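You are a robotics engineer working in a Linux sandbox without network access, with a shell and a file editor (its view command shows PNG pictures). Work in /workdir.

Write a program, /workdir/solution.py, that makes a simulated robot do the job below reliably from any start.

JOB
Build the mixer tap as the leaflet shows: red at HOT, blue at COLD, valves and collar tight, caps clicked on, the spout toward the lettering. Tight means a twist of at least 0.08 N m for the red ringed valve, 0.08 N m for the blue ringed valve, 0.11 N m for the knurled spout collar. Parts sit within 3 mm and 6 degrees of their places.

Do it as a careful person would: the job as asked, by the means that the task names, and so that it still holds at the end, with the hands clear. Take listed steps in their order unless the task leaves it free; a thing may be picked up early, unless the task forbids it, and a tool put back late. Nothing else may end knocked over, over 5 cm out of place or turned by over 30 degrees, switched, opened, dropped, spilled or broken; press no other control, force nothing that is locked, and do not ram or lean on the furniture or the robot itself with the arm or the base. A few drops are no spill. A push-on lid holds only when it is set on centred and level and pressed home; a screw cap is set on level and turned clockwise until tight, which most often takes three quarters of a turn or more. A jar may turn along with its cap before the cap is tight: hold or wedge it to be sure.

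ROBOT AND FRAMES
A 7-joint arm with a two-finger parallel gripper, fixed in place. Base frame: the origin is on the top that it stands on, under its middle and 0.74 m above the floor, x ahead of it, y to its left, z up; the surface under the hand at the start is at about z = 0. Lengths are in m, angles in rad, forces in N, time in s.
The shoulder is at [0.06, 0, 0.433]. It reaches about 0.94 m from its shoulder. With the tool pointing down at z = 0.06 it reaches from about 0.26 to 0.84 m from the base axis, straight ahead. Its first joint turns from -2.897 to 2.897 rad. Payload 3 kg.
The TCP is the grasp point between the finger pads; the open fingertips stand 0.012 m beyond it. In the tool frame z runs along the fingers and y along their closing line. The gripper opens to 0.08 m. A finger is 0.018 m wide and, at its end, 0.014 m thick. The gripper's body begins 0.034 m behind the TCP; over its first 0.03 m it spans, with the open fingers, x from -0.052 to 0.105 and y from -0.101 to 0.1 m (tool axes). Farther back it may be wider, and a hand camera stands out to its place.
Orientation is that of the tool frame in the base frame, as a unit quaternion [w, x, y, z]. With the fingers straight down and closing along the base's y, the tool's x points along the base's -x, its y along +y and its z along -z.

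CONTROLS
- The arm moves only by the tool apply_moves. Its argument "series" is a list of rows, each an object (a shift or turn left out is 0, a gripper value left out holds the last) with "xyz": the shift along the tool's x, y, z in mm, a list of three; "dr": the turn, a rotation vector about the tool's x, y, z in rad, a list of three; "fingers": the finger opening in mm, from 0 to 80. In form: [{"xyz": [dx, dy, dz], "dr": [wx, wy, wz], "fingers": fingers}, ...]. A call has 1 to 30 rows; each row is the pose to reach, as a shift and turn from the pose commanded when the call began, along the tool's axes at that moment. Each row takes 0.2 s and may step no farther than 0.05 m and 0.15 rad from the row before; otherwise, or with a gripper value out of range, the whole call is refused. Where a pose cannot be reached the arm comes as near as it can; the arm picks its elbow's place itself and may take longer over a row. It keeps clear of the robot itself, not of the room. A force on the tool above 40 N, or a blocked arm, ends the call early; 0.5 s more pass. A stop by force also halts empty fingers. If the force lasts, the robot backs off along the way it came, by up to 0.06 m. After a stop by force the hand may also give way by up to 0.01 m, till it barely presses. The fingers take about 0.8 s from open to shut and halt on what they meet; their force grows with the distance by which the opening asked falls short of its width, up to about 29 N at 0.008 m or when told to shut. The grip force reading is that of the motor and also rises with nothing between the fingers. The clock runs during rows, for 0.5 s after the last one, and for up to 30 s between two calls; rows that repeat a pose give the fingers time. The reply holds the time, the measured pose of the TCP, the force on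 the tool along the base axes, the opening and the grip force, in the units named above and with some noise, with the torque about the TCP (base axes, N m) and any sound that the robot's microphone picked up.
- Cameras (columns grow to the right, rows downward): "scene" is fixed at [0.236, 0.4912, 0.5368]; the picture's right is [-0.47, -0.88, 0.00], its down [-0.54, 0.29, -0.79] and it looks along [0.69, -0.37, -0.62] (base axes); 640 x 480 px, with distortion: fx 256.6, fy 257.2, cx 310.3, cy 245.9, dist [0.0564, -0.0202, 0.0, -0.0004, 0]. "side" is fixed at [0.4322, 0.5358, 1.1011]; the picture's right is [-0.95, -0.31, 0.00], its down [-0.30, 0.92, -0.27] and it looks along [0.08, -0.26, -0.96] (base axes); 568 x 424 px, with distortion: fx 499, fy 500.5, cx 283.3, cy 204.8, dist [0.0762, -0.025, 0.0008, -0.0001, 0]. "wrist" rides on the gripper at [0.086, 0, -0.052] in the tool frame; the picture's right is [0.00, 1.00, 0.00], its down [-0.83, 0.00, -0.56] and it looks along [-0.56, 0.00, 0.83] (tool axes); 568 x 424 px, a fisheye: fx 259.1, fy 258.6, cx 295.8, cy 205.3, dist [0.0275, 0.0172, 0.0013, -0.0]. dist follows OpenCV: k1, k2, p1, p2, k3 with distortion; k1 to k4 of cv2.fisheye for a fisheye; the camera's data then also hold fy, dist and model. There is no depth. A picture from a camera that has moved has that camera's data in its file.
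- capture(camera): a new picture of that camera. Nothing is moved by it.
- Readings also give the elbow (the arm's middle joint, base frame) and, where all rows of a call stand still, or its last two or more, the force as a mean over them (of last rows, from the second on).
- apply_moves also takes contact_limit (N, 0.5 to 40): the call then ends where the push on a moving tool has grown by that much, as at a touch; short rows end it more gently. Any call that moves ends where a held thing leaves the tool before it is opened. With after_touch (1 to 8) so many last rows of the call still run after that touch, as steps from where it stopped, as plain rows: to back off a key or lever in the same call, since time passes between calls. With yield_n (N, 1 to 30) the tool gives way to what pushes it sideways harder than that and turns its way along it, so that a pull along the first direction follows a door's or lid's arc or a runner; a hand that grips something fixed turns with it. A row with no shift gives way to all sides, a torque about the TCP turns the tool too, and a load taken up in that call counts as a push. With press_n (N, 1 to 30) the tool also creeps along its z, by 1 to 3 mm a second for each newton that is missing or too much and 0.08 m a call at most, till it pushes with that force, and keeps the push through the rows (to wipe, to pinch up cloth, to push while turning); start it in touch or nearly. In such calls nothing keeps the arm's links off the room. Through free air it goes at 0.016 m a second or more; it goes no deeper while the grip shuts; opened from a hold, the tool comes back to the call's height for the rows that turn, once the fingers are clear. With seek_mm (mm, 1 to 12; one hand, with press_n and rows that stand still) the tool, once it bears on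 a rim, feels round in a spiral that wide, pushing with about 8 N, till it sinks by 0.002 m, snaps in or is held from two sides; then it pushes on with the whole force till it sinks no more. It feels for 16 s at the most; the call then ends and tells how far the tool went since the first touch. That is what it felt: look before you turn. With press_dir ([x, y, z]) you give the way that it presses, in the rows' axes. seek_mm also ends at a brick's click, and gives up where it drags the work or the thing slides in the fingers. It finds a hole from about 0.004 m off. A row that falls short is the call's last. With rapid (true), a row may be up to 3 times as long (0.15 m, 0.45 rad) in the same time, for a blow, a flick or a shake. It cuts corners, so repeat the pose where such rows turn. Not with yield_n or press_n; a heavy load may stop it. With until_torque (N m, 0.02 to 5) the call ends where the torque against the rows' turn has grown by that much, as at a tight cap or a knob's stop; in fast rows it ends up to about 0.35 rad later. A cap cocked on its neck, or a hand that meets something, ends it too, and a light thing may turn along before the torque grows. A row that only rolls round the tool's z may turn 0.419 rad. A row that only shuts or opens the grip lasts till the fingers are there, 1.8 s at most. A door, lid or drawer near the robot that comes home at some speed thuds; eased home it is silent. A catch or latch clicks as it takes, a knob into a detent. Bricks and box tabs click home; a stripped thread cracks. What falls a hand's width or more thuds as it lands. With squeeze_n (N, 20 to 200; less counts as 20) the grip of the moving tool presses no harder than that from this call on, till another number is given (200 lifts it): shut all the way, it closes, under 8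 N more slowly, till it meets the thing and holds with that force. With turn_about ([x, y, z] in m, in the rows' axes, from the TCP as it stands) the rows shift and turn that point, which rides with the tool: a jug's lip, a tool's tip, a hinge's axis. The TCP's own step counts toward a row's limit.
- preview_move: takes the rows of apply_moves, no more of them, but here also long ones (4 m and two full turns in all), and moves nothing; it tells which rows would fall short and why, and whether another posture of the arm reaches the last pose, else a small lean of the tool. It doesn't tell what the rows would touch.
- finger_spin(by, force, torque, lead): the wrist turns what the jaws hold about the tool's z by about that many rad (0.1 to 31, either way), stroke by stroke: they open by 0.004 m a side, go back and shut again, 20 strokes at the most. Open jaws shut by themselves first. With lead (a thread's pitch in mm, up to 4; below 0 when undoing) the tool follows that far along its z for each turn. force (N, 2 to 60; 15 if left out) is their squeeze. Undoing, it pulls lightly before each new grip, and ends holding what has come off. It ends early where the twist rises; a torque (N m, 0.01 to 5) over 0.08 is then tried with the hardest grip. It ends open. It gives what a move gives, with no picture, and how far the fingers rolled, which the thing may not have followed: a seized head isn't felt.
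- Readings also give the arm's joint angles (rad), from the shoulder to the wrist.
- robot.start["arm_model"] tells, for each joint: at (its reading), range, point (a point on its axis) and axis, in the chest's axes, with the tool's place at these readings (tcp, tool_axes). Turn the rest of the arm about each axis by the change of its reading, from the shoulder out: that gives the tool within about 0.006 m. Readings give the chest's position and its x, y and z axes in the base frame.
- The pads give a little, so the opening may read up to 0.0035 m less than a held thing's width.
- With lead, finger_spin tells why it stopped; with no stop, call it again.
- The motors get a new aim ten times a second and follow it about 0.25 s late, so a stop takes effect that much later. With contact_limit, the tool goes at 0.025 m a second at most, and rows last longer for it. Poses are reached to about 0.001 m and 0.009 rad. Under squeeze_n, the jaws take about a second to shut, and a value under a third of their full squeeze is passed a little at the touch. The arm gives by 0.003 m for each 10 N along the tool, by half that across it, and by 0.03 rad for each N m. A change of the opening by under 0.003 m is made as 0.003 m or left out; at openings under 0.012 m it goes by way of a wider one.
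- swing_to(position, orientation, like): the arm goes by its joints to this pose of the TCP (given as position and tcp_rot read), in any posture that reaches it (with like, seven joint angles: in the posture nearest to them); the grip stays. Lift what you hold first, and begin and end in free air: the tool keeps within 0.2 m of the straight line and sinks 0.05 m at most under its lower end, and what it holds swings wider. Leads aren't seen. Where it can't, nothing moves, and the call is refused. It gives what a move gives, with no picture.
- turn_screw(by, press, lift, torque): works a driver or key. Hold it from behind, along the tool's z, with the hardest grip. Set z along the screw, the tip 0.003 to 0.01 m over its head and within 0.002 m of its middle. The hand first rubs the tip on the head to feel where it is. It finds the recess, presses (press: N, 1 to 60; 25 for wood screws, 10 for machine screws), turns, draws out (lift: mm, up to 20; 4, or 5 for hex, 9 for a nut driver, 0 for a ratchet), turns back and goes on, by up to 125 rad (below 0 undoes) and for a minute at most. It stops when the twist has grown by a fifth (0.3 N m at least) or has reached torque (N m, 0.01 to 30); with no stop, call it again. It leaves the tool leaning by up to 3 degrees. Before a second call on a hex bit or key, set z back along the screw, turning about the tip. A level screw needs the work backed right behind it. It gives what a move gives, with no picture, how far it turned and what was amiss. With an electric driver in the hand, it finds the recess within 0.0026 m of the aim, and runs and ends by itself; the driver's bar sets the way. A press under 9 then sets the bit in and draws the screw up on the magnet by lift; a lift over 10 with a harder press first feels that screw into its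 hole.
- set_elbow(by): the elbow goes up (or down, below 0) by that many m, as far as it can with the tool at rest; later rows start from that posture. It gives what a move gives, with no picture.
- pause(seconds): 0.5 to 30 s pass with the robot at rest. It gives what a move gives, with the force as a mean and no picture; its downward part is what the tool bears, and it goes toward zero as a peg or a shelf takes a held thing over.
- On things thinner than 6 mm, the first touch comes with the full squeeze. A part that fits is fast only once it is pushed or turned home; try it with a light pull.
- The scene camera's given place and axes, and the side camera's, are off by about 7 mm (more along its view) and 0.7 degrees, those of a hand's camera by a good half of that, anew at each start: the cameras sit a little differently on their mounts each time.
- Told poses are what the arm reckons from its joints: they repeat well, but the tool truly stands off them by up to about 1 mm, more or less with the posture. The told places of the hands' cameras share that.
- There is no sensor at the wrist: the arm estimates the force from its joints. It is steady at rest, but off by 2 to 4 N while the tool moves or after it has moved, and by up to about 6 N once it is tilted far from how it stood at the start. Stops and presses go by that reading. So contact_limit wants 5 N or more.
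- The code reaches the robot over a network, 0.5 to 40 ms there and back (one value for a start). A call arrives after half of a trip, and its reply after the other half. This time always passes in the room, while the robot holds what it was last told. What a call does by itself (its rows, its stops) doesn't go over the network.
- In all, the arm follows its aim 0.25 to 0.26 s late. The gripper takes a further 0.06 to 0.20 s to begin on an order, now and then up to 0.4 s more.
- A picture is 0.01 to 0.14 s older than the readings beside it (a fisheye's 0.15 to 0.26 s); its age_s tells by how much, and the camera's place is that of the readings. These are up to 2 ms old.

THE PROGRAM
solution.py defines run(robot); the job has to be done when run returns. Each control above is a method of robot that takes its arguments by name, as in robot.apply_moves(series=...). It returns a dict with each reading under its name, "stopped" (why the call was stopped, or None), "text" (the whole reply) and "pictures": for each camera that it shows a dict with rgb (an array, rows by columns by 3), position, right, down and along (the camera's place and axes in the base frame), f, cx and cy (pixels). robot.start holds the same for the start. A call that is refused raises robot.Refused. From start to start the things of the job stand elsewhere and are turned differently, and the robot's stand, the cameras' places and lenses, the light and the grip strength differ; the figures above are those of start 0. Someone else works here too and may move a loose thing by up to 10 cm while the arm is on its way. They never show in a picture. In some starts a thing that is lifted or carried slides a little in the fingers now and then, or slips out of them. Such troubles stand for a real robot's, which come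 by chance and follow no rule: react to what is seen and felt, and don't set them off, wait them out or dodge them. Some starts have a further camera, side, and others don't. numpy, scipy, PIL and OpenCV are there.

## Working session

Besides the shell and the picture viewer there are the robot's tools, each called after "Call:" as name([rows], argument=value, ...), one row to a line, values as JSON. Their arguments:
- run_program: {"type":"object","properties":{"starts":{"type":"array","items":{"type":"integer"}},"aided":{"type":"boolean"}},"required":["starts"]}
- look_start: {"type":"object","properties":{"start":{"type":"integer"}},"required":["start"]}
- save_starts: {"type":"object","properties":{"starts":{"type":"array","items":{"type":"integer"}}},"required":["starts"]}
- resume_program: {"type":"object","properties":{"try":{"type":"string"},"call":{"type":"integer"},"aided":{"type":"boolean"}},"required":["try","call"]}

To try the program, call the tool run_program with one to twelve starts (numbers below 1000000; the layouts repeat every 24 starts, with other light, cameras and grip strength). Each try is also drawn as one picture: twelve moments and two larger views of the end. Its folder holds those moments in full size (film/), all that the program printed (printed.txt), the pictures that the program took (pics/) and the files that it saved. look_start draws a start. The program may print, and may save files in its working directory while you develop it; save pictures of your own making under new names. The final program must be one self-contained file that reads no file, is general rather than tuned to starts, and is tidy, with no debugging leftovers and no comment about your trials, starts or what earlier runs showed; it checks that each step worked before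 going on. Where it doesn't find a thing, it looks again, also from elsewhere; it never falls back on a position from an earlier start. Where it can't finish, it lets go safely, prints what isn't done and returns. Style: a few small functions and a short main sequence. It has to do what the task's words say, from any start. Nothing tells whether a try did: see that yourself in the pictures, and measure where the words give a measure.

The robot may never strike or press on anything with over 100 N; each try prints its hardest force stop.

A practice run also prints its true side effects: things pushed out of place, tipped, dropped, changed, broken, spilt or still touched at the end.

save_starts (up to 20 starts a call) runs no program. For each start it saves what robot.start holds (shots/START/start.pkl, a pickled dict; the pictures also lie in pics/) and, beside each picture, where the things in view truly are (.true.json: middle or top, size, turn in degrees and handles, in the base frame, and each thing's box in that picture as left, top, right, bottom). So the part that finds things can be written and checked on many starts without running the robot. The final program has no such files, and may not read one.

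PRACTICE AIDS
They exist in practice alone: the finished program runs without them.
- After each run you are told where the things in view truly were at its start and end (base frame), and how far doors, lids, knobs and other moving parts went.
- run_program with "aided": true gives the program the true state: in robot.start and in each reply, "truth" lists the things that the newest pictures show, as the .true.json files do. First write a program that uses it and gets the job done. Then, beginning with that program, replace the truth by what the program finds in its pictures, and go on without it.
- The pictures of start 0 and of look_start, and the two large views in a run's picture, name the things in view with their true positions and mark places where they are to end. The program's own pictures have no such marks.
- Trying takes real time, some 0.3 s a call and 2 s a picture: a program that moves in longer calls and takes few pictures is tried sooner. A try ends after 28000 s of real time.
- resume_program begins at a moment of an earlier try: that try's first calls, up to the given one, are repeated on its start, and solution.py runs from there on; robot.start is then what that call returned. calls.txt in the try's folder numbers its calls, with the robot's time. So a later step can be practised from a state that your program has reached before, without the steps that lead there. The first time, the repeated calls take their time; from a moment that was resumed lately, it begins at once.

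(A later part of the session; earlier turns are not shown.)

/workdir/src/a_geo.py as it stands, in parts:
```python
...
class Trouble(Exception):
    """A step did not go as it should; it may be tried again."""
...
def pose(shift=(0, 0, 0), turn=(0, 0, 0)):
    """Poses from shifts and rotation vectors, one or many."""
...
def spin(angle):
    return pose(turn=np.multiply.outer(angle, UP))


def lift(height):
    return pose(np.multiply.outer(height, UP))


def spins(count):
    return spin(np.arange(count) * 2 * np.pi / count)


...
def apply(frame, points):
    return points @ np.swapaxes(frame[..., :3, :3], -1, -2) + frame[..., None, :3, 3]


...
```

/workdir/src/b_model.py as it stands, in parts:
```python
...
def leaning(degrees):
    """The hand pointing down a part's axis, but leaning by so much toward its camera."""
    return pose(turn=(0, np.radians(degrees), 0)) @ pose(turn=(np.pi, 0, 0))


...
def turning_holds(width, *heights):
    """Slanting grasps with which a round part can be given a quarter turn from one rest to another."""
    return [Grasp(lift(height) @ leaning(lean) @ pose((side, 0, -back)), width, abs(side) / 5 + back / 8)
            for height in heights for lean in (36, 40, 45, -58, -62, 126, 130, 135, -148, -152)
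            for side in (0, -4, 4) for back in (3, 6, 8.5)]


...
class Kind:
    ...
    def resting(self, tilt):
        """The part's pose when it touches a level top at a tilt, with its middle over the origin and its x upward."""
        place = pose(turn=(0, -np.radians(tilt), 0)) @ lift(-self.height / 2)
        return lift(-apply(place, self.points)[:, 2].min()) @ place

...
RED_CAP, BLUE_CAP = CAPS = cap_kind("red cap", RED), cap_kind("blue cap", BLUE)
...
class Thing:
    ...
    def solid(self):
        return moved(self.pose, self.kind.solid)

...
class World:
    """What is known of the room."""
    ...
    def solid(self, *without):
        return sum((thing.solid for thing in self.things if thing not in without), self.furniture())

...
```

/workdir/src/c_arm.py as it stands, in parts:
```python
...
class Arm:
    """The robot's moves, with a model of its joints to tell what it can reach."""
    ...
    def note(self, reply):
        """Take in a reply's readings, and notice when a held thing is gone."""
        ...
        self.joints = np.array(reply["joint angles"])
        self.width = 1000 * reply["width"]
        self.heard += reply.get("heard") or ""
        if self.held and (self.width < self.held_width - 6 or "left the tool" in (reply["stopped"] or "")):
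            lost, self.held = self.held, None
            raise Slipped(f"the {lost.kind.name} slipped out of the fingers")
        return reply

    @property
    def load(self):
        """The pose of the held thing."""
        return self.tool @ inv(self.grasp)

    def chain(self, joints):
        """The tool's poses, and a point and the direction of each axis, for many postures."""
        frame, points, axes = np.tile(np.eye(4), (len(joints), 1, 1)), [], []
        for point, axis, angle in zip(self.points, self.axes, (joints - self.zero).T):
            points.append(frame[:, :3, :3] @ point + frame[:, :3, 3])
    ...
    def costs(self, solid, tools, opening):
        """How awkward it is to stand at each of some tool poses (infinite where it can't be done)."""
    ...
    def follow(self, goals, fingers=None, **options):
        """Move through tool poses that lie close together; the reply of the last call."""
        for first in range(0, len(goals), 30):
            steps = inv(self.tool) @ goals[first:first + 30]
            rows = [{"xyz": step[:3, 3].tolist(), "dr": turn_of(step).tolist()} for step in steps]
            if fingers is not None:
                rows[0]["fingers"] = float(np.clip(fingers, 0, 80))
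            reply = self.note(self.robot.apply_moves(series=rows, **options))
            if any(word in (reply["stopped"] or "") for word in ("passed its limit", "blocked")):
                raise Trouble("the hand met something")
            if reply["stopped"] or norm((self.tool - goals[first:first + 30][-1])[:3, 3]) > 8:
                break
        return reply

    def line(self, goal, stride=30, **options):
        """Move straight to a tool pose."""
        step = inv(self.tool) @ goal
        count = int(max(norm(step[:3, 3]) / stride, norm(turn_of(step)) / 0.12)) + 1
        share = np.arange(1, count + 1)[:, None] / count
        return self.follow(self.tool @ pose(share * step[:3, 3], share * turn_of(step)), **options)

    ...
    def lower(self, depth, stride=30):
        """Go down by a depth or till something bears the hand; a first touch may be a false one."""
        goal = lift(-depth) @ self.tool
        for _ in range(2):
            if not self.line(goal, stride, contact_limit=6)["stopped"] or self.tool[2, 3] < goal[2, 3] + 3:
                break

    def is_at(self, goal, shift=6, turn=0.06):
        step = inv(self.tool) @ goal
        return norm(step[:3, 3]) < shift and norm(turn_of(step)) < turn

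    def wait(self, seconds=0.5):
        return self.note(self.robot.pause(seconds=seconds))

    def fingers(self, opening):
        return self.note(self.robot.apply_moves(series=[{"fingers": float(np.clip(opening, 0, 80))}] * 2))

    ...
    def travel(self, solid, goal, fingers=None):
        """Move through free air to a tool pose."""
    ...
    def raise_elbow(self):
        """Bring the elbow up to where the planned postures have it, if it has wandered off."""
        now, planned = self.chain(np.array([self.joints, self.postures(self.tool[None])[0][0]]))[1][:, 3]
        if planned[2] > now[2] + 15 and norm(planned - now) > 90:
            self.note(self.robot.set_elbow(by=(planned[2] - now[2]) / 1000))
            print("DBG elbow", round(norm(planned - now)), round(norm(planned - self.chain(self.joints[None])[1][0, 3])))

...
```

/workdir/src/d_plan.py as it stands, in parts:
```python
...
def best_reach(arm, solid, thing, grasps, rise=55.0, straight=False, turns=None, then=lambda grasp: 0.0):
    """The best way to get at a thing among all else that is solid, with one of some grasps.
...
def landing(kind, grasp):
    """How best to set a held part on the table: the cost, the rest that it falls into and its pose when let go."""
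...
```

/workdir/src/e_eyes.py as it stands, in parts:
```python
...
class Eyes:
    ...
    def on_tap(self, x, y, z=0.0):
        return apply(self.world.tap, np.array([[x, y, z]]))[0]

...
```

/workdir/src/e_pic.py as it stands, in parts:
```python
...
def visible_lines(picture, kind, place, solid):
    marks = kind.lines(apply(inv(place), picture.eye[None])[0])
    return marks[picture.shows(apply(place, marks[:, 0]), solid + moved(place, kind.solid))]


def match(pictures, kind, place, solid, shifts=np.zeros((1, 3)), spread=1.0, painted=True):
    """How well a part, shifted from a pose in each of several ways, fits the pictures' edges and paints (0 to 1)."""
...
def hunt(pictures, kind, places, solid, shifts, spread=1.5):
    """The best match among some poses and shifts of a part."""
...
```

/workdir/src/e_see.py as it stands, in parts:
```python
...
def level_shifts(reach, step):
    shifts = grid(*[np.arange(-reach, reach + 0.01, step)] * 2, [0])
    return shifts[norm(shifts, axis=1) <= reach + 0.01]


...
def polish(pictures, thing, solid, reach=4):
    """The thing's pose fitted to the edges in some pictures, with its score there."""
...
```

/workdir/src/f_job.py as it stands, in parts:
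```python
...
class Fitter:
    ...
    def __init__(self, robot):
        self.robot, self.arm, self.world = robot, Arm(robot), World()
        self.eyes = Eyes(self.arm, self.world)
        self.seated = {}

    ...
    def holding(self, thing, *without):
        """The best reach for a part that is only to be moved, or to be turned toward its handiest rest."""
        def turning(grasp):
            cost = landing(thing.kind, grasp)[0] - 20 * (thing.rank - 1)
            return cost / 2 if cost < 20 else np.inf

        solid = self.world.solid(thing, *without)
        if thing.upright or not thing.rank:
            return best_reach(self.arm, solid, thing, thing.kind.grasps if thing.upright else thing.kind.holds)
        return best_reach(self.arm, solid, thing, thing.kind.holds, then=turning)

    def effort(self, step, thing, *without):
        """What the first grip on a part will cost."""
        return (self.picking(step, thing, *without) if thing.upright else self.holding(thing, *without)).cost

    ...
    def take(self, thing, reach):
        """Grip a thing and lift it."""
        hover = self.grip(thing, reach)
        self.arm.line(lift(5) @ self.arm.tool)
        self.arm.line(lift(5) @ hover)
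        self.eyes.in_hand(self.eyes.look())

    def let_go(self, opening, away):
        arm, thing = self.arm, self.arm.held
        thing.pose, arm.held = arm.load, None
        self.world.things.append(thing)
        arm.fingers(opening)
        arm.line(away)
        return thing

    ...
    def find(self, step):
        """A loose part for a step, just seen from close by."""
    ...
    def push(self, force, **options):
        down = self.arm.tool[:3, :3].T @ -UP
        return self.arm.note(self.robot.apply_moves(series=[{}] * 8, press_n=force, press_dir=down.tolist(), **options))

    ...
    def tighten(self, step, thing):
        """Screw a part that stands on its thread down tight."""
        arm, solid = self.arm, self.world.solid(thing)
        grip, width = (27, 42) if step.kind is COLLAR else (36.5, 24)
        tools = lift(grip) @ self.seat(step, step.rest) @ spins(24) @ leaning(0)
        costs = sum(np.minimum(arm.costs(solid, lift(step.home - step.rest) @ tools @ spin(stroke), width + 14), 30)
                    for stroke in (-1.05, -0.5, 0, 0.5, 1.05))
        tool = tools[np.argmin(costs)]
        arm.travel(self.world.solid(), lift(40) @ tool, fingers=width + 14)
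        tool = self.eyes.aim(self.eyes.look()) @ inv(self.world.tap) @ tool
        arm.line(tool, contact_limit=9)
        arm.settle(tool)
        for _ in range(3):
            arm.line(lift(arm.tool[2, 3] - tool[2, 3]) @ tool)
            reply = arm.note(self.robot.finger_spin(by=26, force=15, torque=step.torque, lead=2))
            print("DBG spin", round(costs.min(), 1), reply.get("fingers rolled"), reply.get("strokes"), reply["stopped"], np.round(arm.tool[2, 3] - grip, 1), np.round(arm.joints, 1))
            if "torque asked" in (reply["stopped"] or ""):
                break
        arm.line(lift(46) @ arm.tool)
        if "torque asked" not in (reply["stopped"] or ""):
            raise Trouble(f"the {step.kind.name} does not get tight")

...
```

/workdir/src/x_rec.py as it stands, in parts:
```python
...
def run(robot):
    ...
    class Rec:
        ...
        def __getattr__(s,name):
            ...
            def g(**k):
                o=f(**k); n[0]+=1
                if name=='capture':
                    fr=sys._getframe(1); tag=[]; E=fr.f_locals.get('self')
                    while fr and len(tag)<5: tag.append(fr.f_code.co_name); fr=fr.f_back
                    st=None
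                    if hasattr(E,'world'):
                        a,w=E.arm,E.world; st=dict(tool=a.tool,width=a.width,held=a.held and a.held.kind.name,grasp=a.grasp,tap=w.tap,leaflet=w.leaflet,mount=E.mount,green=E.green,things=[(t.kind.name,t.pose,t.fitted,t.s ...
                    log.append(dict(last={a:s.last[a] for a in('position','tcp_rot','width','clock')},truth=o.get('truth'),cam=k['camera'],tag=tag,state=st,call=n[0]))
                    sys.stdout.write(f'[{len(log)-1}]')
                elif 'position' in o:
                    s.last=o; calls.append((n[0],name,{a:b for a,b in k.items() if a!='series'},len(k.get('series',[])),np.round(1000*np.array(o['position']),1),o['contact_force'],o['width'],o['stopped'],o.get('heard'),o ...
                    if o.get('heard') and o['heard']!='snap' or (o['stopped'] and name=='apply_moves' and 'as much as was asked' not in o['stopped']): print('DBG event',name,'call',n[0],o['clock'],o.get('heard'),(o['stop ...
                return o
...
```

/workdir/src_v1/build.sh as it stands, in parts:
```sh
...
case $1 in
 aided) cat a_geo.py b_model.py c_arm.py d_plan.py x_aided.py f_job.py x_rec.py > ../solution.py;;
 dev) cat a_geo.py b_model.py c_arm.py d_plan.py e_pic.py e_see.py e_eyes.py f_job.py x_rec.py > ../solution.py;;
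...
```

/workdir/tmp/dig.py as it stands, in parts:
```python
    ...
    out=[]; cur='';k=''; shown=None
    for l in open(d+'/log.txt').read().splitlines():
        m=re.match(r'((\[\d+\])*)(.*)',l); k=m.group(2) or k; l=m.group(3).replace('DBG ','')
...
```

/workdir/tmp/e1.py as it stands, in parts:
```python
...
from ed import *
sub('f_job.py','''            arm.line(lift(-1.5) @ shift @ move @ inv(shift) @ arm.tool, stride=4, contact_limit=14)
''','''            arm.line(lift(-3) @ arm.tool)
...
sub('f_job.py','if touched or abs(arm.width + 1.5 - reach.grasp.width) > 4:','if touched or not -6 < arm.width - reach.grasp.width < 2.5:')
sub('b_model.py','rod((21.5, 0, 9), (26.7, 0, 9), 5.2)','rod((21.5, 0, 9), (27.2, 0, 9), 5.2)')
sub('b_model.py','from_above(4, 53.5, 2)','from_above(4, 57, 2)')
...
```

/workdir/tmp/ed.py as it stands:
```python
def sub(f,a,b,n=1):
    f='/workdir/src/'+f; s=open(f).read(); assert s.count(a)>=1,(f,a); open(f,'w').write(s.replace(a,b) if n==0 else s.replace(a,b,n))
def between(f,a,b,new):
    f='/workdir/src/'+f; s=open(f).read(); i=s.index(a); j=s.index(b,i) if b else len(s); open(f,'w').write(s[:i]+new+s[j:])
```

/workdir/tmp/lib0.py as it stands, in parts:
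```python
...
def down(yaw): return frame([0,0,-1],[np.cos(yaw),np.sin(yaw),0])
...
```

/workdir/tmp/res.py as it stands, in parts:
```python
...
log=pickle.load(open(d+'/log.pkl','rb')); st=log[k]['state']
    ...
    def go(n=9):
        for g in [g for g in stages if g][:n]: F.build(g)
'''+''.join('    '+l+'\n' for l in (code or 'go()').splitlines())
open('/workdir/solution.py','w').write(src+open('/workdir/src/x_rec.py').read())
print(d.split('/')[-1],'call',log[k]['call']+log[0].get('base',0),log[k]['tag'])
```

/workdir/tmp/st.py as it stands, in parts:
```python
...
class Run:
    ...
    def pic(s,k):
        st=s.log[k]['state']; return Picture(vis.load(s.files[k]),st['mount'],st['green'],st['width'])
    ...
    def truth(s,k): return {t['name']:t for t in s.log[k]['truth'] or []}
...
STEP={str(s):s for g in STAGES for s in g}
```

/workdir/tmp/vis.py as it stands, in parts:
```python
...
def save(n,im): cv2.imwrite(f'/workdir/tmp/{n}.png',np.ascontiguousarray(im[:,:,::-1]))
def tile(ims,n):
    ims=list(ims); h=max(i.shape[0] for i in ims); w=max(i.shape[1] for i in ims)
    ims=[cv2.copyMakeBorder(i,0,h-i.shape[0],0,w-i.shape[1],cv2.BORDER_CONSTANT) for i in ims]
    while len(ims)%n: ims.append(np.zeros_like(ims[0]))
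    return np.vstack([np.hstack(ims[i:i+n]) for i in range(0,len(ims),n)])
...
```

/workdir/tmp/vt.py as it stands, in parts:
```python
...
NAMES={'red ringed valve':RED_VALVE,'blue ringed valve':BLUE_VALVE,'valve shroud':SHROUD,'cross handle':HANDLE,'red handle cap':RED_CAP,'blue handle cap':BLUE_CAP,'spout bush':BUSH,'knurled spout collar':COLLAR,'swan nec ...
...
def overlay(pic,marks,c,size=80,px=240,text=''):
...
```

```bash
cd /workdir; grep -H "slipped\|left the tool" runs/0{18,19,2}*/log.txt 2>/dev/null | sed 's/runs\///; s/\/log.txt//' | cut -c1-200; cat tmp/c2.py; cat tmp/t10.py
```

```text
018_start15:DBG event apply_moves 441.3 None stopped in row 2: the held thing left the tool; the commanded pose is now the measured one
024_start52:DBG event apply_moves call 66 119.3 thud stopped in row 6: the held thing left the tool; the commanded pose is now the measured one [390.  81. 184.]
024_start52:Trying again: the red valve slipped out of the fingers
024_start57:DBG event apply_moves call 132 283.1 None stopped in row 2: the held thing left the tool; the commanded pose is now the measured one [614. 438.  76.]
024_start57:Trying again: the blue valve slipped out of the fingers
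024_start57:DBG event apply_moves call 319 627.9 thud stopped in row 9: the held thing left the tool; the commanded pose is now the measured one [400.  48. 185.]
024_start57:Trying again: the handle slipped out of the fingers
024_start60:DBG event apply_moves call 206 474.1 None stopped in row 2: the held thing left the tool; the commanded pose is now the measured one [703. 296.  80.]
024_start60:Trying again: the shroud slipped out of the fingers
027_start72:DBG event apply_moves call 68 126.0 thud stopped in row 4: the held thing left the tool; the commanded pose is now the measured one [560. 459. 169.]
027_start72:Trying again: the blue valve slipped out of the fingers
027_start72:DBG event apply_moves call 250 529.0 None stopped in row 2: the held thing left the tool; the commanded pose is now the measured one [316. 303.  77.]
027_start72:Trying again: the shroud slipped out of the fingers
027_start76:DBG event apply_moves call 198 458.1 None stopped in row 2: the held thing left the tool; the commanded pose is now the measured one [405. 181.  77.]
027_start76:Trying again: the shroud slipped out of the fingers
027_start76:DBG event apply_moves call 213 478.3 None stopped in row 2: the held thing left the tool; the commanded pose is now the measured one [696.  94.  77.]
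027_start76:Trying again: the shroud slipped out of the fingers
027_start76:DBG event apply_moves call 489 830.6 None stopped in row 4: the held thing left the tool; the commanded pose is now the measured one [828.   2. 162.]
027_start76:Trying again: the collar slipped out of the fingers
027_start77:DBG event apply_moves call 241 490.0 thud stopped in row 5: the held thing left the tool; the commanded pose is now the measured one [310. 292. 148.]
027_start77:Trying again: the handle slipped out of the fingers
027_start82:DBG event apply_moves call 123 272.2 None stopped in row 2: the held thing left the tool; the commanded pose is now the measured one [399. -76.  76.]
027_start82:Trying again: the red valve slipped out of the fingers
def views(thing):
    pics=[]
    for rng,sl in((150,0.0),(130,0.6),(270,0.0)):
        pics+=E.look_at(thing.middle,rng,subject=thing,slant=sl,avoid=[p.eye for p in pics[1:]])
for kind in (SHROUD,COLLAR,RED_CAP,BUSH,BLUE_CAP,SHROUD,HANDLE):
  try:
    thing=min([t for t in w.loose(kind) if t.upright],key=lambda t:F.holding(t).cost)
    E.update(E.look_at(thing.middle,150,subject=thing))
    if kind is HANDLE:
        r=best_reach(a,w.solid(thing),thing,[g for g in kind.grasps if g.tool[0,2]>0.7 or g.tool[1,2]>0.5][:3]); F.take(thing,r)
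        spot=E.on_tap(0,-150,125); goals=pose(spot)@spins(8)@leaning(88); g=goals[np.argmin(a.costs(w.solid(),goals,30))]
        a.travel(w.solid(),g); t=F.let_go(60,lift(60)@g); t.pose=pose(spot*[1,1,0]); views(t); w.things.remove(t)
        continue
    keep=kind.tilts; goal=(90,180)[:1+(kind is not BUSH and not(kind is BLUE_CAP))]
    H=[Grasp(lift(h)@leaning(l)@pose((s,0,-b)),kind.grasps[0].width,abs(s)/5+b/8) for h in (kind.height*.45,kind.height*.55) for l in(-50,28,-118,140) for s in(0,-4,4) for b in(3,6,8.5)]
    for tilt in goal:
        kind.tilts=(tilt,)
        r=best_reach(a,w.solid(thing),thing,H,then=lambda g:landing(kind,g)[0])
        F.take(thing,r); F.set_aside(lambda laid:best_reach(a,w.solid(),laid,H[::3]).cost); views(thing)
        if tilt==90:
            seen=hunt([E.look()],kind,[pose(thing.middle)@s@pose(-thing.middle)@thing.pose for s in spin(np.arange(-.4,.41,.1))],w.solid(thing),level_shifts(24,2)); thing.pose=seen.pose
    kind.tilts=keep
  except Exception as e:
    print('fail',kind.name,repr(e)); kind.tilts=keep
    with contextlib.suppress(Trouble): F.recover()
from st import *
R=Run('027_start76'); F=R.fitter(11); w=F.world; w.things=[t for t in w.things if t.kind is SPOUT]
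for kind in (RED_CAP,SHROUD,COLLAR,BUSH):
  for tilt in kind.tilts[1:]:
    out=[]
    for yaw in (0,1,2,3,4,5):
        t=Thing(kind,pose((450,-60,0),yaw*UP)@kind.resting(tilt)); t0=time.time(); r=F.holding(t)
        if r.grasp:
            c,rest,rel=landing(kind,r.grasp); out.append(f"{desc(r)}->{np.degrees(np.arccos(rel[2,2])):.0f}/{apply(rel,kind.points)[:,2].min():.0f}")
        else: out.append('inf')
    print(kind.name,tilt,*out,round(time.time()-t0,1))
print(RED_VALVE.resting(90).round(1))
```

```bash
cd /workdir/tmp; cat > kfind.py <<'E'
"""kfind.py RUN TEXT: capture index at the start of a step"""
import sys,re,glob
for d in sorted(glob.glob(f'/workdir/runs/*{sys.argv[1]}*')):
    k=0; out=[]
    for l in open(d+'/log.txt'):
        m=re.findall(r'\[(\d+)\]',re.match(r'(\[\d+\])*',l).group(0)); k=int(m[-1]) if m else k
        if '== ' in l and sys.argv[2] in l: out.append(k)
    print(d.split('/')[-1],out)
E
python3 kfind.py 027 cap; python3 t10.py
cat > c3.py <<'E'
def drop(kind,lean,z,x=0):
    thing=F.find(STEP[[s for s in STEP if kind.name in s][0]]); F.take(thing,F.holding(thing))
    goals=pose(E.on_tap(x,-170,z))@spins(8)@leaning(lean); g=goals[np.argmin(a.costs(w.solid(),goals,30))]
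    a.travel(w.solid(),g); t=F.let_go(60,lift(60)@g); t.pose=pose(g[:3,3]*[1,1,0]); w.upset.add(kind)
drop(RED_CAP,88,120,-60); drop(BLUE_CAP,70,100,60)
go(1)
E
python3 res.py 027_start75 $(python3 kfind.py 027_start75 cap | sed 's/.*\[\([0-9]*\),.*/\1/') c3.py
```

```text
027_start72 [75, 81]
027_start73 [61, 67]
027_start74 [65, 71]
027_start75 [69, 75]
027_start76 [72, 78]
027_start77 [67, 73]
027_start78 [65, 71]
027_start79 [58, 64]
027_start80 [60, 62, 68, 74]
027_start81 []
027_start82 [62, 68]
027_start83 [59, 65]
red cap 90 inf 4.0(w21 o37 t28)->12/2 4.0(w21 o37 t28)->12/2 3.9(w21 o37 t28)->12/2 5.4(w21 o37 t50)->12/2 4.4(w21 o37 t28)->12/2 0.2
red cap 180 5.7(w21 o37 t28)->102/4 5.7(w21 o37 t28)->102/4 5.7(w21 o37 t28)->102/4 5.7(w21 o37 t28)->102/4 5.7(w21 o37 t28)->102/4 5.7(w21 o37 t28)->102/4 0.2
shroud 90 inf 1.9(w40 o56 t32)->4/0 1.8(w40 o56 t32)->4/0 1.7(w40 o56 t32)->4/0 2.0(w40 o56 t50)->8/0 2.1(w40 o56 t50)->8/0 0.7
shroud 180 1.4(w40 o56 t28)->94/0 1.4(w40 o56 t28)->94/0 1.4(w40 o56 t28)->94/0 1.4(w40 o56 t28)->94/0 1.4(w40 o56 t28)->94/0 1.4(w40 o56 t28)->94/0 1.4
collar 90 inf 1.6(w42 o58 t28)->8/-0 1.6(w42 o58 t28)->8/-0 1.5(w42 o58 t28)->8/-0 1.7(w42 o58 t50)->8/-0 1.7(w42 o58 t50)->8/-0 0.6
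collar 180 1.2(w42 o58 t28)->94/0 1.2(w42 o58 t28)->94/0 1.2(w42 o58 t28)->94/0 1.2(w42 o58 t28)->94/0 1.2(w42 o58 t28)->94/0 1.2(w42 o58 t28)->94/0 1.2
bush 90 inf 1.2(w25 o41 t28)->0/0 1.1(w25 o41 t28)->0/0 1.1(w25 o41 t28)->0/0 1.8(w25 o41 t45)->4/0 1.5(w25 o41 t28)->0/0 0.1
[[ 0.   0.  -1.  34.4]
 [ 0.   1.   0.   0. ]
 [ 1.   0.   0.  11.3]
 [ 0.   0.   0.   1. ]]
027_start75 call 315 ['look', 'height_of', 'fit', 'build', 'run']
```

```bash
cd /workdir/tmp; cat > e.py <<'E'
from ed import *
between('f_job.py','        def turning(grasp):','    def effort','''        solid = self.world.solid(thing, *without)
        if thing.upright or not thing.rank:
            return best_reach(self.arm, solid, thing, thing.kind.grasps if thing.upright else thing.kind.holds)
        return best_reach(self.arm, solid, thing, thing.kind.holds,
                          then=lambda grasp: landing(thing.kind, grasp)[0] / 2.5 - 8 * (thing.rank - 1))

''')
sub('b_model.py','(36, 40, 45, -58, -62, 126, 130, 135, -148, -152)','(36, 40, 45, -58, -62, 90, -90, 126, 130, 135, -148, -152, 180)')
sub('b_model.py','"""Slanting grasps with which a round part can be given a quarter turn from one rest to another."""','"""Grasps for a round part that has tumbled; the slanting ones let it be given a quarter turn to another rest."""')
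E
python3 e.py; python3 t10.py; python3 res.py 027_start75 69 c3.py
```

```text
red cap 90 8.9(w21 o37 t0)->90/0 3.5(w21 o37 t28)->12/2 3.5(w21 o37 t28)->12/2 3.4(w21 o37 t28)->12/2 4.8(w21 o37 t50)->12/2 3.8(w21 o37 t28)->12/2 0.3
red cap 180 5.0(w21 o37 t28)->102/4 5.0(w21 o37 t28)->102/4 5.1(w21 o37 t28)->102/4 5.1(w21 o37 t28)->102/4 5.1(w21 o37 t28)->102/4 5.0(w21 o37 t28)->102/4 0.8
shroud 90 8.5(w40 o56 t0)->90/0 1.8(w40 o56 t32)->4/0 1.7(w40 o56 t32)->4/0 1.6(w40 o56 t32)->4/0 1.8(w40 o56 t50)->8/0 1.9(w40 o56 t50)->8/0 1.0
shroud 180 1.3(w40 o56 t28)->94/0 1.3(w40 o56 t28)->94/0 1.3(w40 o56 t28)->94/0 1.3(w40 o56 t28)->94/0 1.3(w40 o56 t28)->94/0 1.3(w40 o56 t28)->94/0 1.5
collar 90 8.5(w42 o58 t0)->90/0 1.4(w42 o58 t28)->8/-0 1.4(w42 o58 t28)->8/-0 1.3(w42 o58 t28)->8/-0 1.5(w42 o58 t50)->8/-0 1.5(w42 o58 t50)->8/-0 0.7
collar 180 1.1(w42 o58 t28)->94/0 1.1(w42 o58 t28)->94/0 1.1(w42 o58 t28)->94/0 1.1(w42 o58 t28)->94/0 1.1(w42 o58 t28)->94/0 1.1(w42 o58 t28)->94/0 1.3
bush 90 8.5(w25 o41 t0)->90/0 1.2(w25 o41 t28)->0/0 1.1(w25 o41 t28)->0/0 1.1(w25 o41 t28)->0/0 1.7(w25 o41 t45)->4/0 1.5(w25 o41 t28)->0/0 0.3
[[ 0.   0.  -1.  34.4]
 [ 0.   1.   0.   0. ]
 [ 1.   0.   0.  11.3]
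 [ 0.   0.   0.   1. ]]
027_start75 call 315 ['look', 'height_of', 'fit', 'build', 'run']
```

Call:
resume_program(try="027_start75", call=315, aided=true)

```text
start 75: the program ran to its end; ended at 838 s after 137 calls; force stops 2, the hardest at 40 N; side effects: none; picture: runs/036_start75/film.png
truly, at the start (base frame, m): valve shroud middle [0.758, -0.303, 0.012], turned 28.0 degrees; cross handle middle [0.796, -0.166, 0.009], turned -180.0 degrees; valve shroud middle [0.09, -0.317, 0.012], turned -116.0 degrees; cross handle middle [0.221, -0.255, 0.009], turned -111.0 degrees; spout bush middle [0.616, -0.102, 0.02], turned -88.0 degrees; swan neck spout middle [0.234, -0.405, 0.106], turned -90.0 degrees; red ringed valve middle [0.545, -0.377, 0.011], turned 37.0 degrees; red handle cap middle [0.577, -0.147, 0.007], turned 140.0 degrees; blue ringed valve middle [0.416, -0.446, 0.011], turned 87.0 degrees; blue handle cap middle [0.221, -0.324, 0.007], turned 103.0 degrees; knurled spout collar middle [0.124, -0.215, 0.014], turned -28.0 degrees
truly, at the end (base frame, m): valve shroud middle [0.54, -0.27, 0.086], turned 88.0 degrees; cross handle middle [0.54, -0.27, 0.107], turned -179.0 degrees; valve shroud middle [0.36, -0.27, 0.086], turned -42.0 degrees; cross handle middle [0.36, -0.271, 0.107], turned 178.0 degrees; spout bush middle [0.616, -0.102, 0.02], turned -88.0 degrees; swan neck spout middle [0.234, -0.405, 0.106], turned -90.0 degrees; red ringed valve middle [0.54, -0.27, 0.089], turned -119.0 degrees; red handle cap middle [0.54, -0.27, 0.123], turned 53.0 degrees; blue ringed valve middle [0.36, -0.27, 0.089], turned -135.0 degrees; blue handle cap middle [0.36, -0.27, 0.123], turned -120.0 degrees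; knurled spout collar middle [0.124, -0.215, 0.014], turned -28.0 degrees; leaflet middle [0.637, -0.605, 0.133], turned -178.0 degrees
 | cpu 26
```

```bash
cd /workdir; cut -c1-170 runs/036_start75/log.txt | grep -v "DBG aim"; cd tmp; cat > tr.py <<'E'
"""tr.py RUN NAME: truth of a thing over the captures (changes only)"""
from st import *
R=Run(sys.argv[1]); last={}
for k,l in enumerate(R.log):
    for i,t in enumerate([t for t in l['truth'] or [] if sys.argv[2] in t['name']]):
        c=np.round(np.array(t['centre'])*1000); key=t['name']
        if not any(norm(c-o[0])<3 and abs(t['tilt']-o[1])<4 for o in last.get(key,[])[-2:]):
            print(k,t['name'],c,'tilt',t['tilt'],'yaw',t['yaw']); last.setdefault(key,[]).append((c,t['tilt']))
E
python3 tr.py 036_start75 cap
```

```text
[0][1]DBG found red cap 0.8 [ 577. -147.    8.] 0
[2]DBG refit red cap 0.81 [0.3 0.3 0. ]
DBG grip red cap 20.2 21 cost 0.0 tilt 0 [-0.3  0.8  0.   2.1 -0.1  0.2 -0.4]
[3]DBG hand 0.66 [-0.9 -0.5 -0.1] [ 0.1 -0.1  0. ]
DBG event apply_moves call 18 657.6 thud  [ 510. -101.  120.]
[4]DBG found blue cap 0.77 [ 221. -324.    8.] 0
[5]DBG refit blue cap 0.78 [0.2 0.1 0. ]
DBG grip blue cap 20.2 21 cost 0.1 tilt 0 [-1.1  0.7  0.   2.6  0.1 -0.2 -3. ]
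[6]DBG hand 0.68 [-0.7 -0.2  0.2] [ 0.1 -0.   0. ]
DBG == red cap at HOT 697.5
[7]DBG gone red cap [ 511. -100.    8.] 0.0
DBG gone blue cap [ 391. -100.    8.] 0.0
DBG new red cap [ 510. -124.    8.] 0.81
DBG new blue cap [465. -88.  10.] 0.68
DBG found red cap 0.0 [ 511. -100.    8.] 0
[8]DBG elbow 131 56
[9]DBG found red cap 0.84 [ 510. -124.    8.] 0
DBG plan 0.1 inf
[10]DBG refit red cap 0.83 [-0.  -0.1  0. ]
DBG grip red cap 20.2 21 cost 0.1 tilt 0 [-0.2  0.8 -0.   2.3  0.3  0.   0.3]
[11]DBG hand 0.64 [ 0.2  0.1 -0.5] [ 0.1 -0.2 -0. ]
[12]DBG hand 0.67 [-0.3 -0.3  0.2] [-0.   0.1  0. ]
DBG foot [ 0.1 -0.8 -0.2] tilt 0 [-0.4  0.6 -0.1  2.2  0.2  0.4 -0.1]
[13]DBG hand 0.66 [0.3 0.2 0.1] [-0.   0.1  0. ]
DBG heard snap 116.5
DBG height 0.0 0.73
DBG == blue cap at COLD 750.2
[15][16]DBG found blue cap 0.69 [465. -88.  10.] 1
DBG plan inf 4.7
[17]DBG refit blue cap 0.64 [-0.2 -0.5  0. ]
DBG grip blue cap 20.1 21 cost 4.7 tilt 50 [-0.1  1.  -0.1  1.8 -0.1  1.2 -0.1]
[18]DBG hand 0.71 [ 1.  -0.1 -0.1] [-0.1 -0.8  0.1]
[19]DBG hand 0.79 [-0.   0.5  0.2] [-0.3 -0.5  0.2]
DBG laid blue cap [491. -71.   8.] 12 1.0
[20][21]DBG found blue cap 0.82 [491. -70.   8.] 0
DBG plan 0.2 inf
[22]DBG refit blue cap 0.79 [ 0.1 -0.2  0. ]
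DBG grip blue cap 20.1 21 cost 0.2 tilt 0 [-0.1  0.8  0.   2.4  0.5 -0.  -0.3]
[23]DBG hand 0.66 [-0.  -0.5 -0.1] [ 0.  -0.1  0. ]
[24]DBG hand 0.61 [ 0.3  0.2 -0.2] [-0.1 -0.2 -0. ]
DBG foot [-0.3 -0.3 -0.2] tilt 0 [-0.4  0.3 -0.3  2.6  0.5  0.2 -0.8]
[25]DBG hand 0.65 [ 0.5  0.1 -0.3] [-0.  -0.1 -0. ]
DBG heard snap 116.7
DBG height 0.0 0.73
DBG end [('shroud', 0, 88.0, 74), ('handle', 0, -179.0, 98), ('shroud', 0, -42.0, 74), ('handle', 0, 178.0, 98), ('bush', 0, -88.0, 0), ('spout', 1, -90.0, 4), ('valve', 
0 red handle cap [ 577. -147.    7.] tilt 0 yaw 140.0
0 blue handle cap [ 221. -324.    7.] tilt 0 yaw 103.0
3 red handle cap [ 576. -147.   67.] tilt 0 yaw 141.0
4 red handle cap [ 510. -124.    7.] tilt 0 yaw 39.0
6 blue handle cap [ 221. -324.   67.] tilt 0 yaw 103.0
7 blue handle cap [464. -88.  11.] tilt 90 yaw 89.0
11 red handle cap [ 509. -124.   67.] tilt 0 yaw 39.0
12 red handle cap [ 540. -271.  152.] tilt 0 yaw 54.0
13 red handle cap [ 540. -271.  125.] tilt 0 yaw 54.0
18 blue handle cap [464. -89.  71.] tilt 89 yaw 88.0
19 blue handle cap [490. -71.  56.] tilt 12 yaw -120.0
20 blue handle cap [490. -70.   7.] tilt 0 yaw -120.0
23 blue handle cap [490. -71.  67.] tilt 0 yaw -120.0
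24 blue handle cap [ 360. -270.  151.] tilt 0 yaw -120.0
25 blue handle cap [ 360. -271.  124.] tilt 0 yaw -120.0
```

```bash
cd /workdir/tmp; cat > c3.py <<'E'
def drop(kind,x):
    thing=F.find(STEP[[s for s in STEP if kind.name in s][0]])
    gs=[g for g in kind.grasps if g.tool[2,2]>-0.86]
    F.take(thing,best_reach(a,w.solid(thing),thing,gs))
    goals=np.concatenate([pose(E.on_tap(x,-190,z))@spins(16)@leaning(l)@spin(r) for l in(70,80,90) for r in (0,np.pi) for z in (85,105,130)])
    c=a.costs(w.solid(),goals,30)+30*(goals@inv(a.grasp))[:,2,2]+goals[:,2,3]/10; g=goals[np.argmin(c)]
    print('DBG tilt',np.degrees(np.arccos((g@inv(a.grasp))[2,2])),g[2,3],c.min())
    a.travel(w.solid(),g); t=F.let_go(60,lift(60)@g); t.pose=pose(g[:3,3]*[1,1,0]); w.upset.add(kind)
drop(RED_CAP,-60); drop(BLUE_CAP,60)
go(1)
E
python3 res.py 027_start75 69 c3.py
```

```text
027_start75 call 315 ['look', 'height_of', 'fit', 'build', 'run']
```

Call:
resume_program(try="027_start75", call=315, aided=true)

```text
start 75: the program ran to its end; ended at 704 s after 41 calls; force stops 0; side effects: cold button is still touched; picture: runs/037_start75/film.png
truly, at the start (base frame, m): valve shroud middle [0.758, -0.303, 0.012], turned 28.0 degrees; cross handle middle [0.796, -0.166, 0.009], turned -180.0 degrees; valve shroud middle [0.09, -0.317, 0.012], turned -116.0 degrees; cross handle middle [0.221, -0.255, 0.009], turned -111.0 degrees; spout bush middle [0.616, -0.102, 0.02], turned -88.0 degrees; swan neck spout middle [0.234, -0.405, 0.106], turned -90.0 degrees; red ringed valve middle [0.545, -0.377, 0.011], turned 37.0 degrees; red handle cap middle [0.577, -0.147, 0.007], turned 140.0 degrees; blue ringed valve middle [0.416, -0.446, 0.011],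 turned 87.0 degrees; blue handle cap middle [0.221, -0.324, 0.007], turned 103.0 degrees; knurled spout collar middle [0.124, -0.215, 0.014], turned -28.0 degrees
truly, at the end (base frame, m): valve shroud middle [0.54, -0.27, 0.086], turned 88.0 degrees; cross handle middle [0.54, -0.27, 0.107], turned -179.0 degrees; valve shroud middle [0.36, -0.27, 0.086], turned -42.0 degrees; cross handle middle [0.36, -0.271, 0.107], turned 178.0 degrees; spout bush middle [0.616, -0.102, 0.02], turned -88.0 degrees; swan neck spout middle [0.234, -0.405, 0.106], turned -90.0 degrees; red handle cap middle [0.48, -0.009, 0.007], turned 99.0 degrees; blue handle cap middle [0.132, -0.3, 0.33], turned 103.0 degrees; knurled spout collar middle [0.124, -0.215, 0.014], turned -28.0 degrees
           ~~~~~~~~~~~~^^
Refused: it found no way there; nothing moved | cpu 4
```

```bash
cd /workdir; cut -c1-170 runs/037_start75/log.txt | grep -v "DBG aim\|DBG hand"; cd tmp; python3 tr.py 037_start75 cap
```

```text
[0][1]DBG found red cap 0.81 [ 577. -147.    8.] 0
DBG elbow 106 9
[2]DBG refit red cap 0.74 [0.4 0.3 0. ]
DBG grip red cap 20.2 21 cost 4.7 tilt 32 [ 0.3  1.  -0.4  2.2  0.2 -0.5 -2.5]
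DBG tilt 122.23773457468062 130.00000000000003 -2.2402273946817566
DBG elbow 166 0
DBG event apply_moves call 20 662.4 thud  [511. -81. 130.]
[4]DBG found blue cap 0.78 [ 221. -324.    8.] 0
DBG elbow 202 22
[5]DBG refit blue cap 0.79 [0.  0.1 0. ]
DBG grip blue cap 20.2 21 cost 5.8 tilt 48 [ 1.2 -0.9 -2.7  2.5  2.1  0.5 -0.4]
DBG tilt 138.55929736093202 130.00000000000003 -9.30621266534752
DBG unwind [ 0.96 -0.74 -2.55  2.58  1.92  0.48 -0.27]
Traceback (most recent call last):
  File "solution.py", line 1696, in run
    try: _run(Rec())
         ~~~~^^^^^^^
  File "solution.py", line 1668, in run
    drop(RED_CAP,-60); drop(BLUE_CAP,60)
                       ~~~~^^^^^^^^^^^^^
  File "solution.py", line 1667, in drop
    a.travel(w.solid(),g); t=F.let_go(60,lift(60)@g); t.pose=pose(g[:3,3]*[1,1,0]); w.upset.add(kind)
    ~~~~~~~~^^^^^^^^^^^^^
  File "solution.py", line 580, in travel
    self.unwind(solid)
    ~~~~~~~~~~~^^^^^^^
  File "solution.py", line 602, in unwind
    self.note(self.robot.swing_to(position=(home[:3, 3] / 1000).tolist(), orientation=[w, x, y, z], like=joints.tolist()))
              ~~~~~~~~~~~~~~~~~~~^^^^^^^^^^^^^^^^^^^^^^^^^^^^^^^^^^^^^^^^^^^^^^^^^^^^^^^^^^^^^^^^^^^^^^^^^^^^^^^^^^^^^^^^
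  File "solution.py", line 1681, in g
    o=f(**k); n[0]+=1
Refused: it found no way there; nothing moved
DBG end [('shroud', 0, 88.0, 74), ('handle', 0, -179.0, 98), ('shroud', 0, -42.0, 74), ('handle', 0, 178.0, 98), ('bush', 0, -88.0, 0), ('spout', 1, -90.0, 4), ('cap', 18
0 red handle cap [ 577. -147.    7.] tilt 0 yaw 140.0
0 blue handle cap [ 221. -324.    7.] tilt 0 yaw 103.0
3 red handle cap [ 577. -146.   67.] tilt 0 yaw 141.0
4 red handle cap [480.  -9.   7.] tilt 180 yaw 99.0
6 blue handle cap [ 182. -313.   49.] tilt 1 yaw 103.0
```

```bash
cd /workdir/tmp; cat > e.py <<'E'
from ed import *
sub('c_arm.py','''    @property
    def load(self):''','''    def do(self, control, **arguments):
        try:
            return self.note(getattr(self.robot, control)(**arguments))
        except self.robot.Refused as refusal:
            raise Trouble(f"the robot refused a move ({refusal})") from refusal

    @property
    def load(self):''')
sub('c_arm.py','self.note(self.robot.apply_moves(series=rows, **options))','self.do("apply_moves", series=rows, **options)')
sub('c_arm.py','self.note(self.robot.pause(seconds=seconds))','self.do("pause", seconds=seconds)')
sub('c_arm.py','self.note(self.robot.apply_moves(series=[{"fingers": float(np.clip(opening, 0, 80))}] * 2))','self.do("apply_moves", series=[{"fingers": float(np.clip(opening, 0, 80))}] * 2)')
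sub('c_arm.py','self.note(self.robot.set_elbow(by=(planned[2] - now[2]) / 1000))','self.do("set_elbow", by=(planned[2] - now[2]) / 1000)')
between('c_arm.py','        self.note(self.robot.swing_to(',None,'''        for _ in range(2):
            with contextlib.suppress(self.robot.Refused):
                return self.note(self.robot.swing_to(position=(home[:3, 3] / 1000).tolist(), orientation=[w, x, y, z],
                                                     like=joints.tolist()))
            print("DBG swing refused", np.round(self.joints, 2))
            self.line(home)
            self.do("set_elbow", by=0.2)
''')
sub('f_job.py','self.arm.note(self.robot.apply_moves(series=[{}] * 8, press_n=force, press_dir=down.tolist(), **options))','self.arm.do("apply_moves", series=[{}] * 8, press_n=force, press_dir=down.tolist(), **options)')
sub('f_job.py','arm.note(self.robot.finger_spin(by=26, force=15, torque=step.torque, lead=2))','arm.do("finger_spin", by=26, force=15, torque=step.torque, lead=2)')
sub('f_job.py','self.robot, self.arm, self.world = robot, Arm(robot), World()','self.arm, self.world = Arm(robot), World()')
sub('x_rec.py',"+'<'+sys._getframe(3).f_code.co_name))","+'<'+sys._getframe(3).f_code.co_name+'<'+sys._getframe(4).f_code.co_name))")
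E
python3 e.py; grep -n "self.robot" ../src/*.py | cut -c1-120; python3 res.py 027_start75 69 c3.py
```

```text
../src/c_arm.py:32:        self.robot = robot
../src/c_arm.py:60:            return self.note(getattr(self.robot, control)(**arguments))
../src/c_arm.py:61:        except self.robot.Refused as refusal:
../src/c_arm.py:239:            with contextlib.suppress(self.robot.Refused):
../src/c_arm.py:240:                return self.note(self.robot.swing_to(position=(home[:3, 3] / 1000).tolist(), orienta
../src/x_aided.py:5:    def __init__(self, arm, world): self.arm, self.world, self.robot = arm, world, arm.robot
../src/x_aided.py:13:        self.arm.note(self.robot.pause(seconds=0.5))
../src/x_aided.py:14:        return self.robot.capture(camera=cam)['truth']
../src/x_aided.py:16:        s=[t for t in self.robot.start['truth'] if 'swan' in t['name']][0]; yaw=np.radians(s['yaw']
../src/x_aided.py:19:        self.adopt(self.robot.start['truth'])
../src/x_aided.py:41:        if d>2: print('DBG refit moved',thing.kind.name,round(d,1),t['centre'],t['tilt'],'tcp',np.r
027_start75 call 315 ['look', 'height_of', 'fit', 'build', 'run']
```

Call:
resume_program(try="027_start75", call=315, aided=true)

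```text
start 75: the program ran to its end; ended at 903 s after 158 calls; force stops 0; side effects: none; picture: runs/038_start75/film.png
truly, at the start (base frame, m): valve shroud middle [0.758, -0.303, 0.012], turned 28.0 degrees; cross handle middle [0.796, -0.166, 0.009], turned -180.0 degrees; valve shroud middle [0.09, -0.317, 0.012], turned -116.0 degrees; cross handle middle [0.221, -0.255, 0.009], turned -111.0 degrees; spout bush middle [0.616, -0.102, 0.02], turned -88.0 degrees; swan neck spout middle [0.234, -0.405, 0.106], turned -90.0 degrees; red ringed valve middle [0.545, -0.377, 0.011], turned 37.0 degrees; red handle cap middle [0.577, -0.147, 0.007], turned 140.0 degrees; blue ringed valve middle [0.416, -0.446, 0.011], turned 87.0 degrees; blue handle cap middle [0.221, -0.324, 0.007], turned 103.0 degrees; knurled spout collar middle [0.124, -0.215, 0.014], turned -28.0 degrees
truly, at the end (base frame, m): valve shroud middle [0.54, -0.27, 0.086], turned 88.0 degrees; cross handle middle [0.54, -0.27, 0.107], turned -179.0 degrees; valve shroud middle [0.36, -0.27, 0.086], turned -42.0 degrees; cross handle middle [0.36, -0.271, 0.107], turned 178.0 degrees; spout bush middle [0.616, -0.102, 0.02], turned -88.0 degrees; swan neck spout middle [0.234, -0.405, 0.106], turned -90.0 degrees; red handle cap middle [0.54, -0.27, 0.123], turned -26.0 degrees; blue handle cap middle [0.36, -0.27, 0.123], turned -25.0 degrees; knurled spout collar middle [0.124, -0.215, 0.014], turned -28.0 degrees; leaflet middle [0.637, -0.605, 0.133], turned -178.0 degrees
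 | cpu 37
```

```bash
cd /workdir; cut -c1-170 runs/038_start75/log.txt | grep -v "DBG aim\|DBG hand"; cd tmp; python3 tr.py 038_start75 cap
```

```text
[0][1]DBG found red cap 0.81 [ 577. -147.    8.] 0
DBG elbow 107 8
[2]DBG refit red cap 0.78 [0.2 0.3 0. ]
DBG grip red cap 20.2 21 cost 4.7 tilt 32 [ 0.3  1.  -0.4  2.2  0.3 -0.5 -2.5]
DBG tilt 122.32098697563232 130.00000000000003 -2.2769314409557637
DBG elbow 166 3
DBG event apply_moves call 22 664.2 thud  [511. -80. 130.]
[4]DBG found blue cap 0.76 [ 221. -324.    8.] 0
DBG elbow 205 56
[5]DBG refit blue cap 0.79 [0.2 0.2 0. ]
DBG grip blue cap 20.2 21 cost 5.8 tilt 48 [ 1.1 -0.9 -2.6  2.4  2.1  0.5 -0.4]
DBG tilt 138.33547155824152 130.00000000000003 -9.229226432880356
DBG unwind [ 0.93 -0.74 -2.54  2.58  1.92  0.47 -0.29]
DBG event apply_moves call 44 721.1 thud  [391. -80. 129.]
DBG == red cap at HOT 723.7
[7]DBG gone red cap [511. -81.   8.] 0.0
DBG gone blue cap [391. -80.   8.] 0.0
DBG new blue cap [462. -73.   6.] 0.77
DBG new red cap [488. -29.   8.] 0.76
DBG found red cap 0.0 [511. -81.   8.] 0
[8]DBG elbow 134 61
[9]DBG found red cap 0.85 [488. -29.   8.] 0
DBG plan 0.2 inf
[10]DBG refit red cap 0.82 [-0.2 -0.   0. ]
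DBG grip red cap 20.2 21 cost 0.2 tilt 0 [ 0.1  0.8  0.   2.4  0.7 -0.   0.4]
DBG foot [-0.1 -0.8 -0.2] tilt 0 [-0.2  0.6 -0.3  2.2  0.4  0.4 -0.3]
DBG heard snap 116.4
DBG height 0.0 0.72
DBG == blue cap at COLD 775.5
[15][16]DBG found blue cap 0.84 [462. -73.   6.] 2
DBG plan inf 5.0
[17]DBG refit blue cap 0.79 [-0.2 -0.1  0. ]
DBG grip blue cap 20.2 21 cost 5.0 tilt 28 [-0.7  0.8  0.4  2.2 -0.5  0.7 -2.8]
DBG laid blue cap [450. -71.  10.] 98 3.0
[20][21]DBG found blue cap 0.73 [458. -68.  10.] 1
DBG plan inf 3.9
[22]DBG refit blue cap 0.82 [0.1 0.5 0. ]
DBG grip blue cap 20.1 21 cost 3.9 tilt 28 [-1.   1.   0.4  2.6 -0.4 -0.4 -1.2]
DBG laid blue cap [451. -71.   8.] 12 1.5
[25][26]DBG found blue cap 0.83 [452. -70.   8.] 0
DBG plan 0.1 inf
[27]DBG refit blue cap 0.8 [0.2 0.1 0. ]
DBG grip blue cap 20.1 21 cost 0.1 tilt 0 [-0.2  0.7  0.1  2.5  0.3 -0.1  1.1]
DBG foot [-0.2  0.  -0.7] tilt 0 [-0.5  0.3 -0.1  2.7  0.3  0.2  0.4]
DBG heard snap 116.3
DBG height 0.0 0.75
DBG end [('shroud', 0, 88.0, 74), ('handle', 0, -179.0, 98), ('shroud', 0, -42.0, 74), ('handle', 0, 178.0, 98), ('bush', 0, -88.0, 0), ('spout', 1, -90.0, 4), ('cap', 0,
0 red handle cap [ 577. -147.    7.] tilt 0 yaw 140.0
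0 blue handle cap [ 221. -324.    7.] tilt 0 yaw 103.0
3 red handle cap [ 577. -147.   67.] tilt 0 yaw 141.0
4 red handle cap [487. -29.   7.] tilt 0 yaw -56.0
6 blue handle cap [ 181. -313.   48.] tilt 0 yaw 103.0
7 blue handle cap [461. -73.   7.] tilt 180 yaw 9.0
11 red handle cap [487. -28.  67.] tilt 0 yaw -56.0
12 red handle cap [ 541. -270.  152.] tilt 0 yaw -26.0
13 red handle cap [ 540. -270.  124.] tilt 0 yaw -26.0
18 blue handle cap [462. -74.  67.] tilt 180 yaw 9.0
19 blue handle cap [451. -70.  60.] tilt 103 yaw -71.0
20 blue handle cap [458. -67.  11.] tilt 90 yaw -44.0
23 blue handle cap [458. -68.  71.] tilt 90 yaw -43.0
24 blue handle cap [451. -70.  56.] tilt 12 yaw -40.0
25 blue handle cap [451. -70.   7.] tilt 0 yaw -39.0
28 blue handle cap [452. -71.  67.] tilt 0 yaw -39.0
29 blue handle cap [ 360. -269.  152.] tilt 0 yaw -24.0
30 blue handle cap [ 360. -270.  124.] tilt 0 yaw -24.0
```

```bash
cd /workdir/tmp; cat > t13.py <<'E'
from st import *
ims=[]
for run,k,name in [('038_start75',15,'blue handle cap'),('038_start75',16,'blue handle cap'),('038_start75',17,'blue handle cap'),('038_start75',20,'blue handle cap'),('038_start75',21,'blue handle cap')]:
    R=Run(run); p=R.pic(k); t=R.truth(k)[name]; c=np.array(t['centre'])*1000; kind=NAMES[name]; sc=[]
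    for tilt in kind.tilts:
        rs=[(t_@kind.resting(tilt)) for t_ in spins(24)[:24 if tilt==90 else 1]]
        o=sorted([hunt([p],kind,[pose(c*[1,1,0])@r],[],level_shifts(6,2)) for r in rs],key=lambda t:-t.score)[:2]
        sc.append(max((polish([p],t_,[]) for t_ in o),key=lambda t:t.score))
    b=max(sc,key=lambda t:t.score)
    ims.append(overlay(p,apply(b.pose,visible_lines(p,kind,b.pose,[]))[::2],c,40,200,' '.join('%.2f'%s.score for s in sc)))
vis.save('a',vis.tile(ims,5))
E
python3 t13.py; python3 kfind.py 027_start75 shroud; python3 kfind.py 027_start75 bush
```

```text
027_start75 [39, 45]
027_start75 [81]
```

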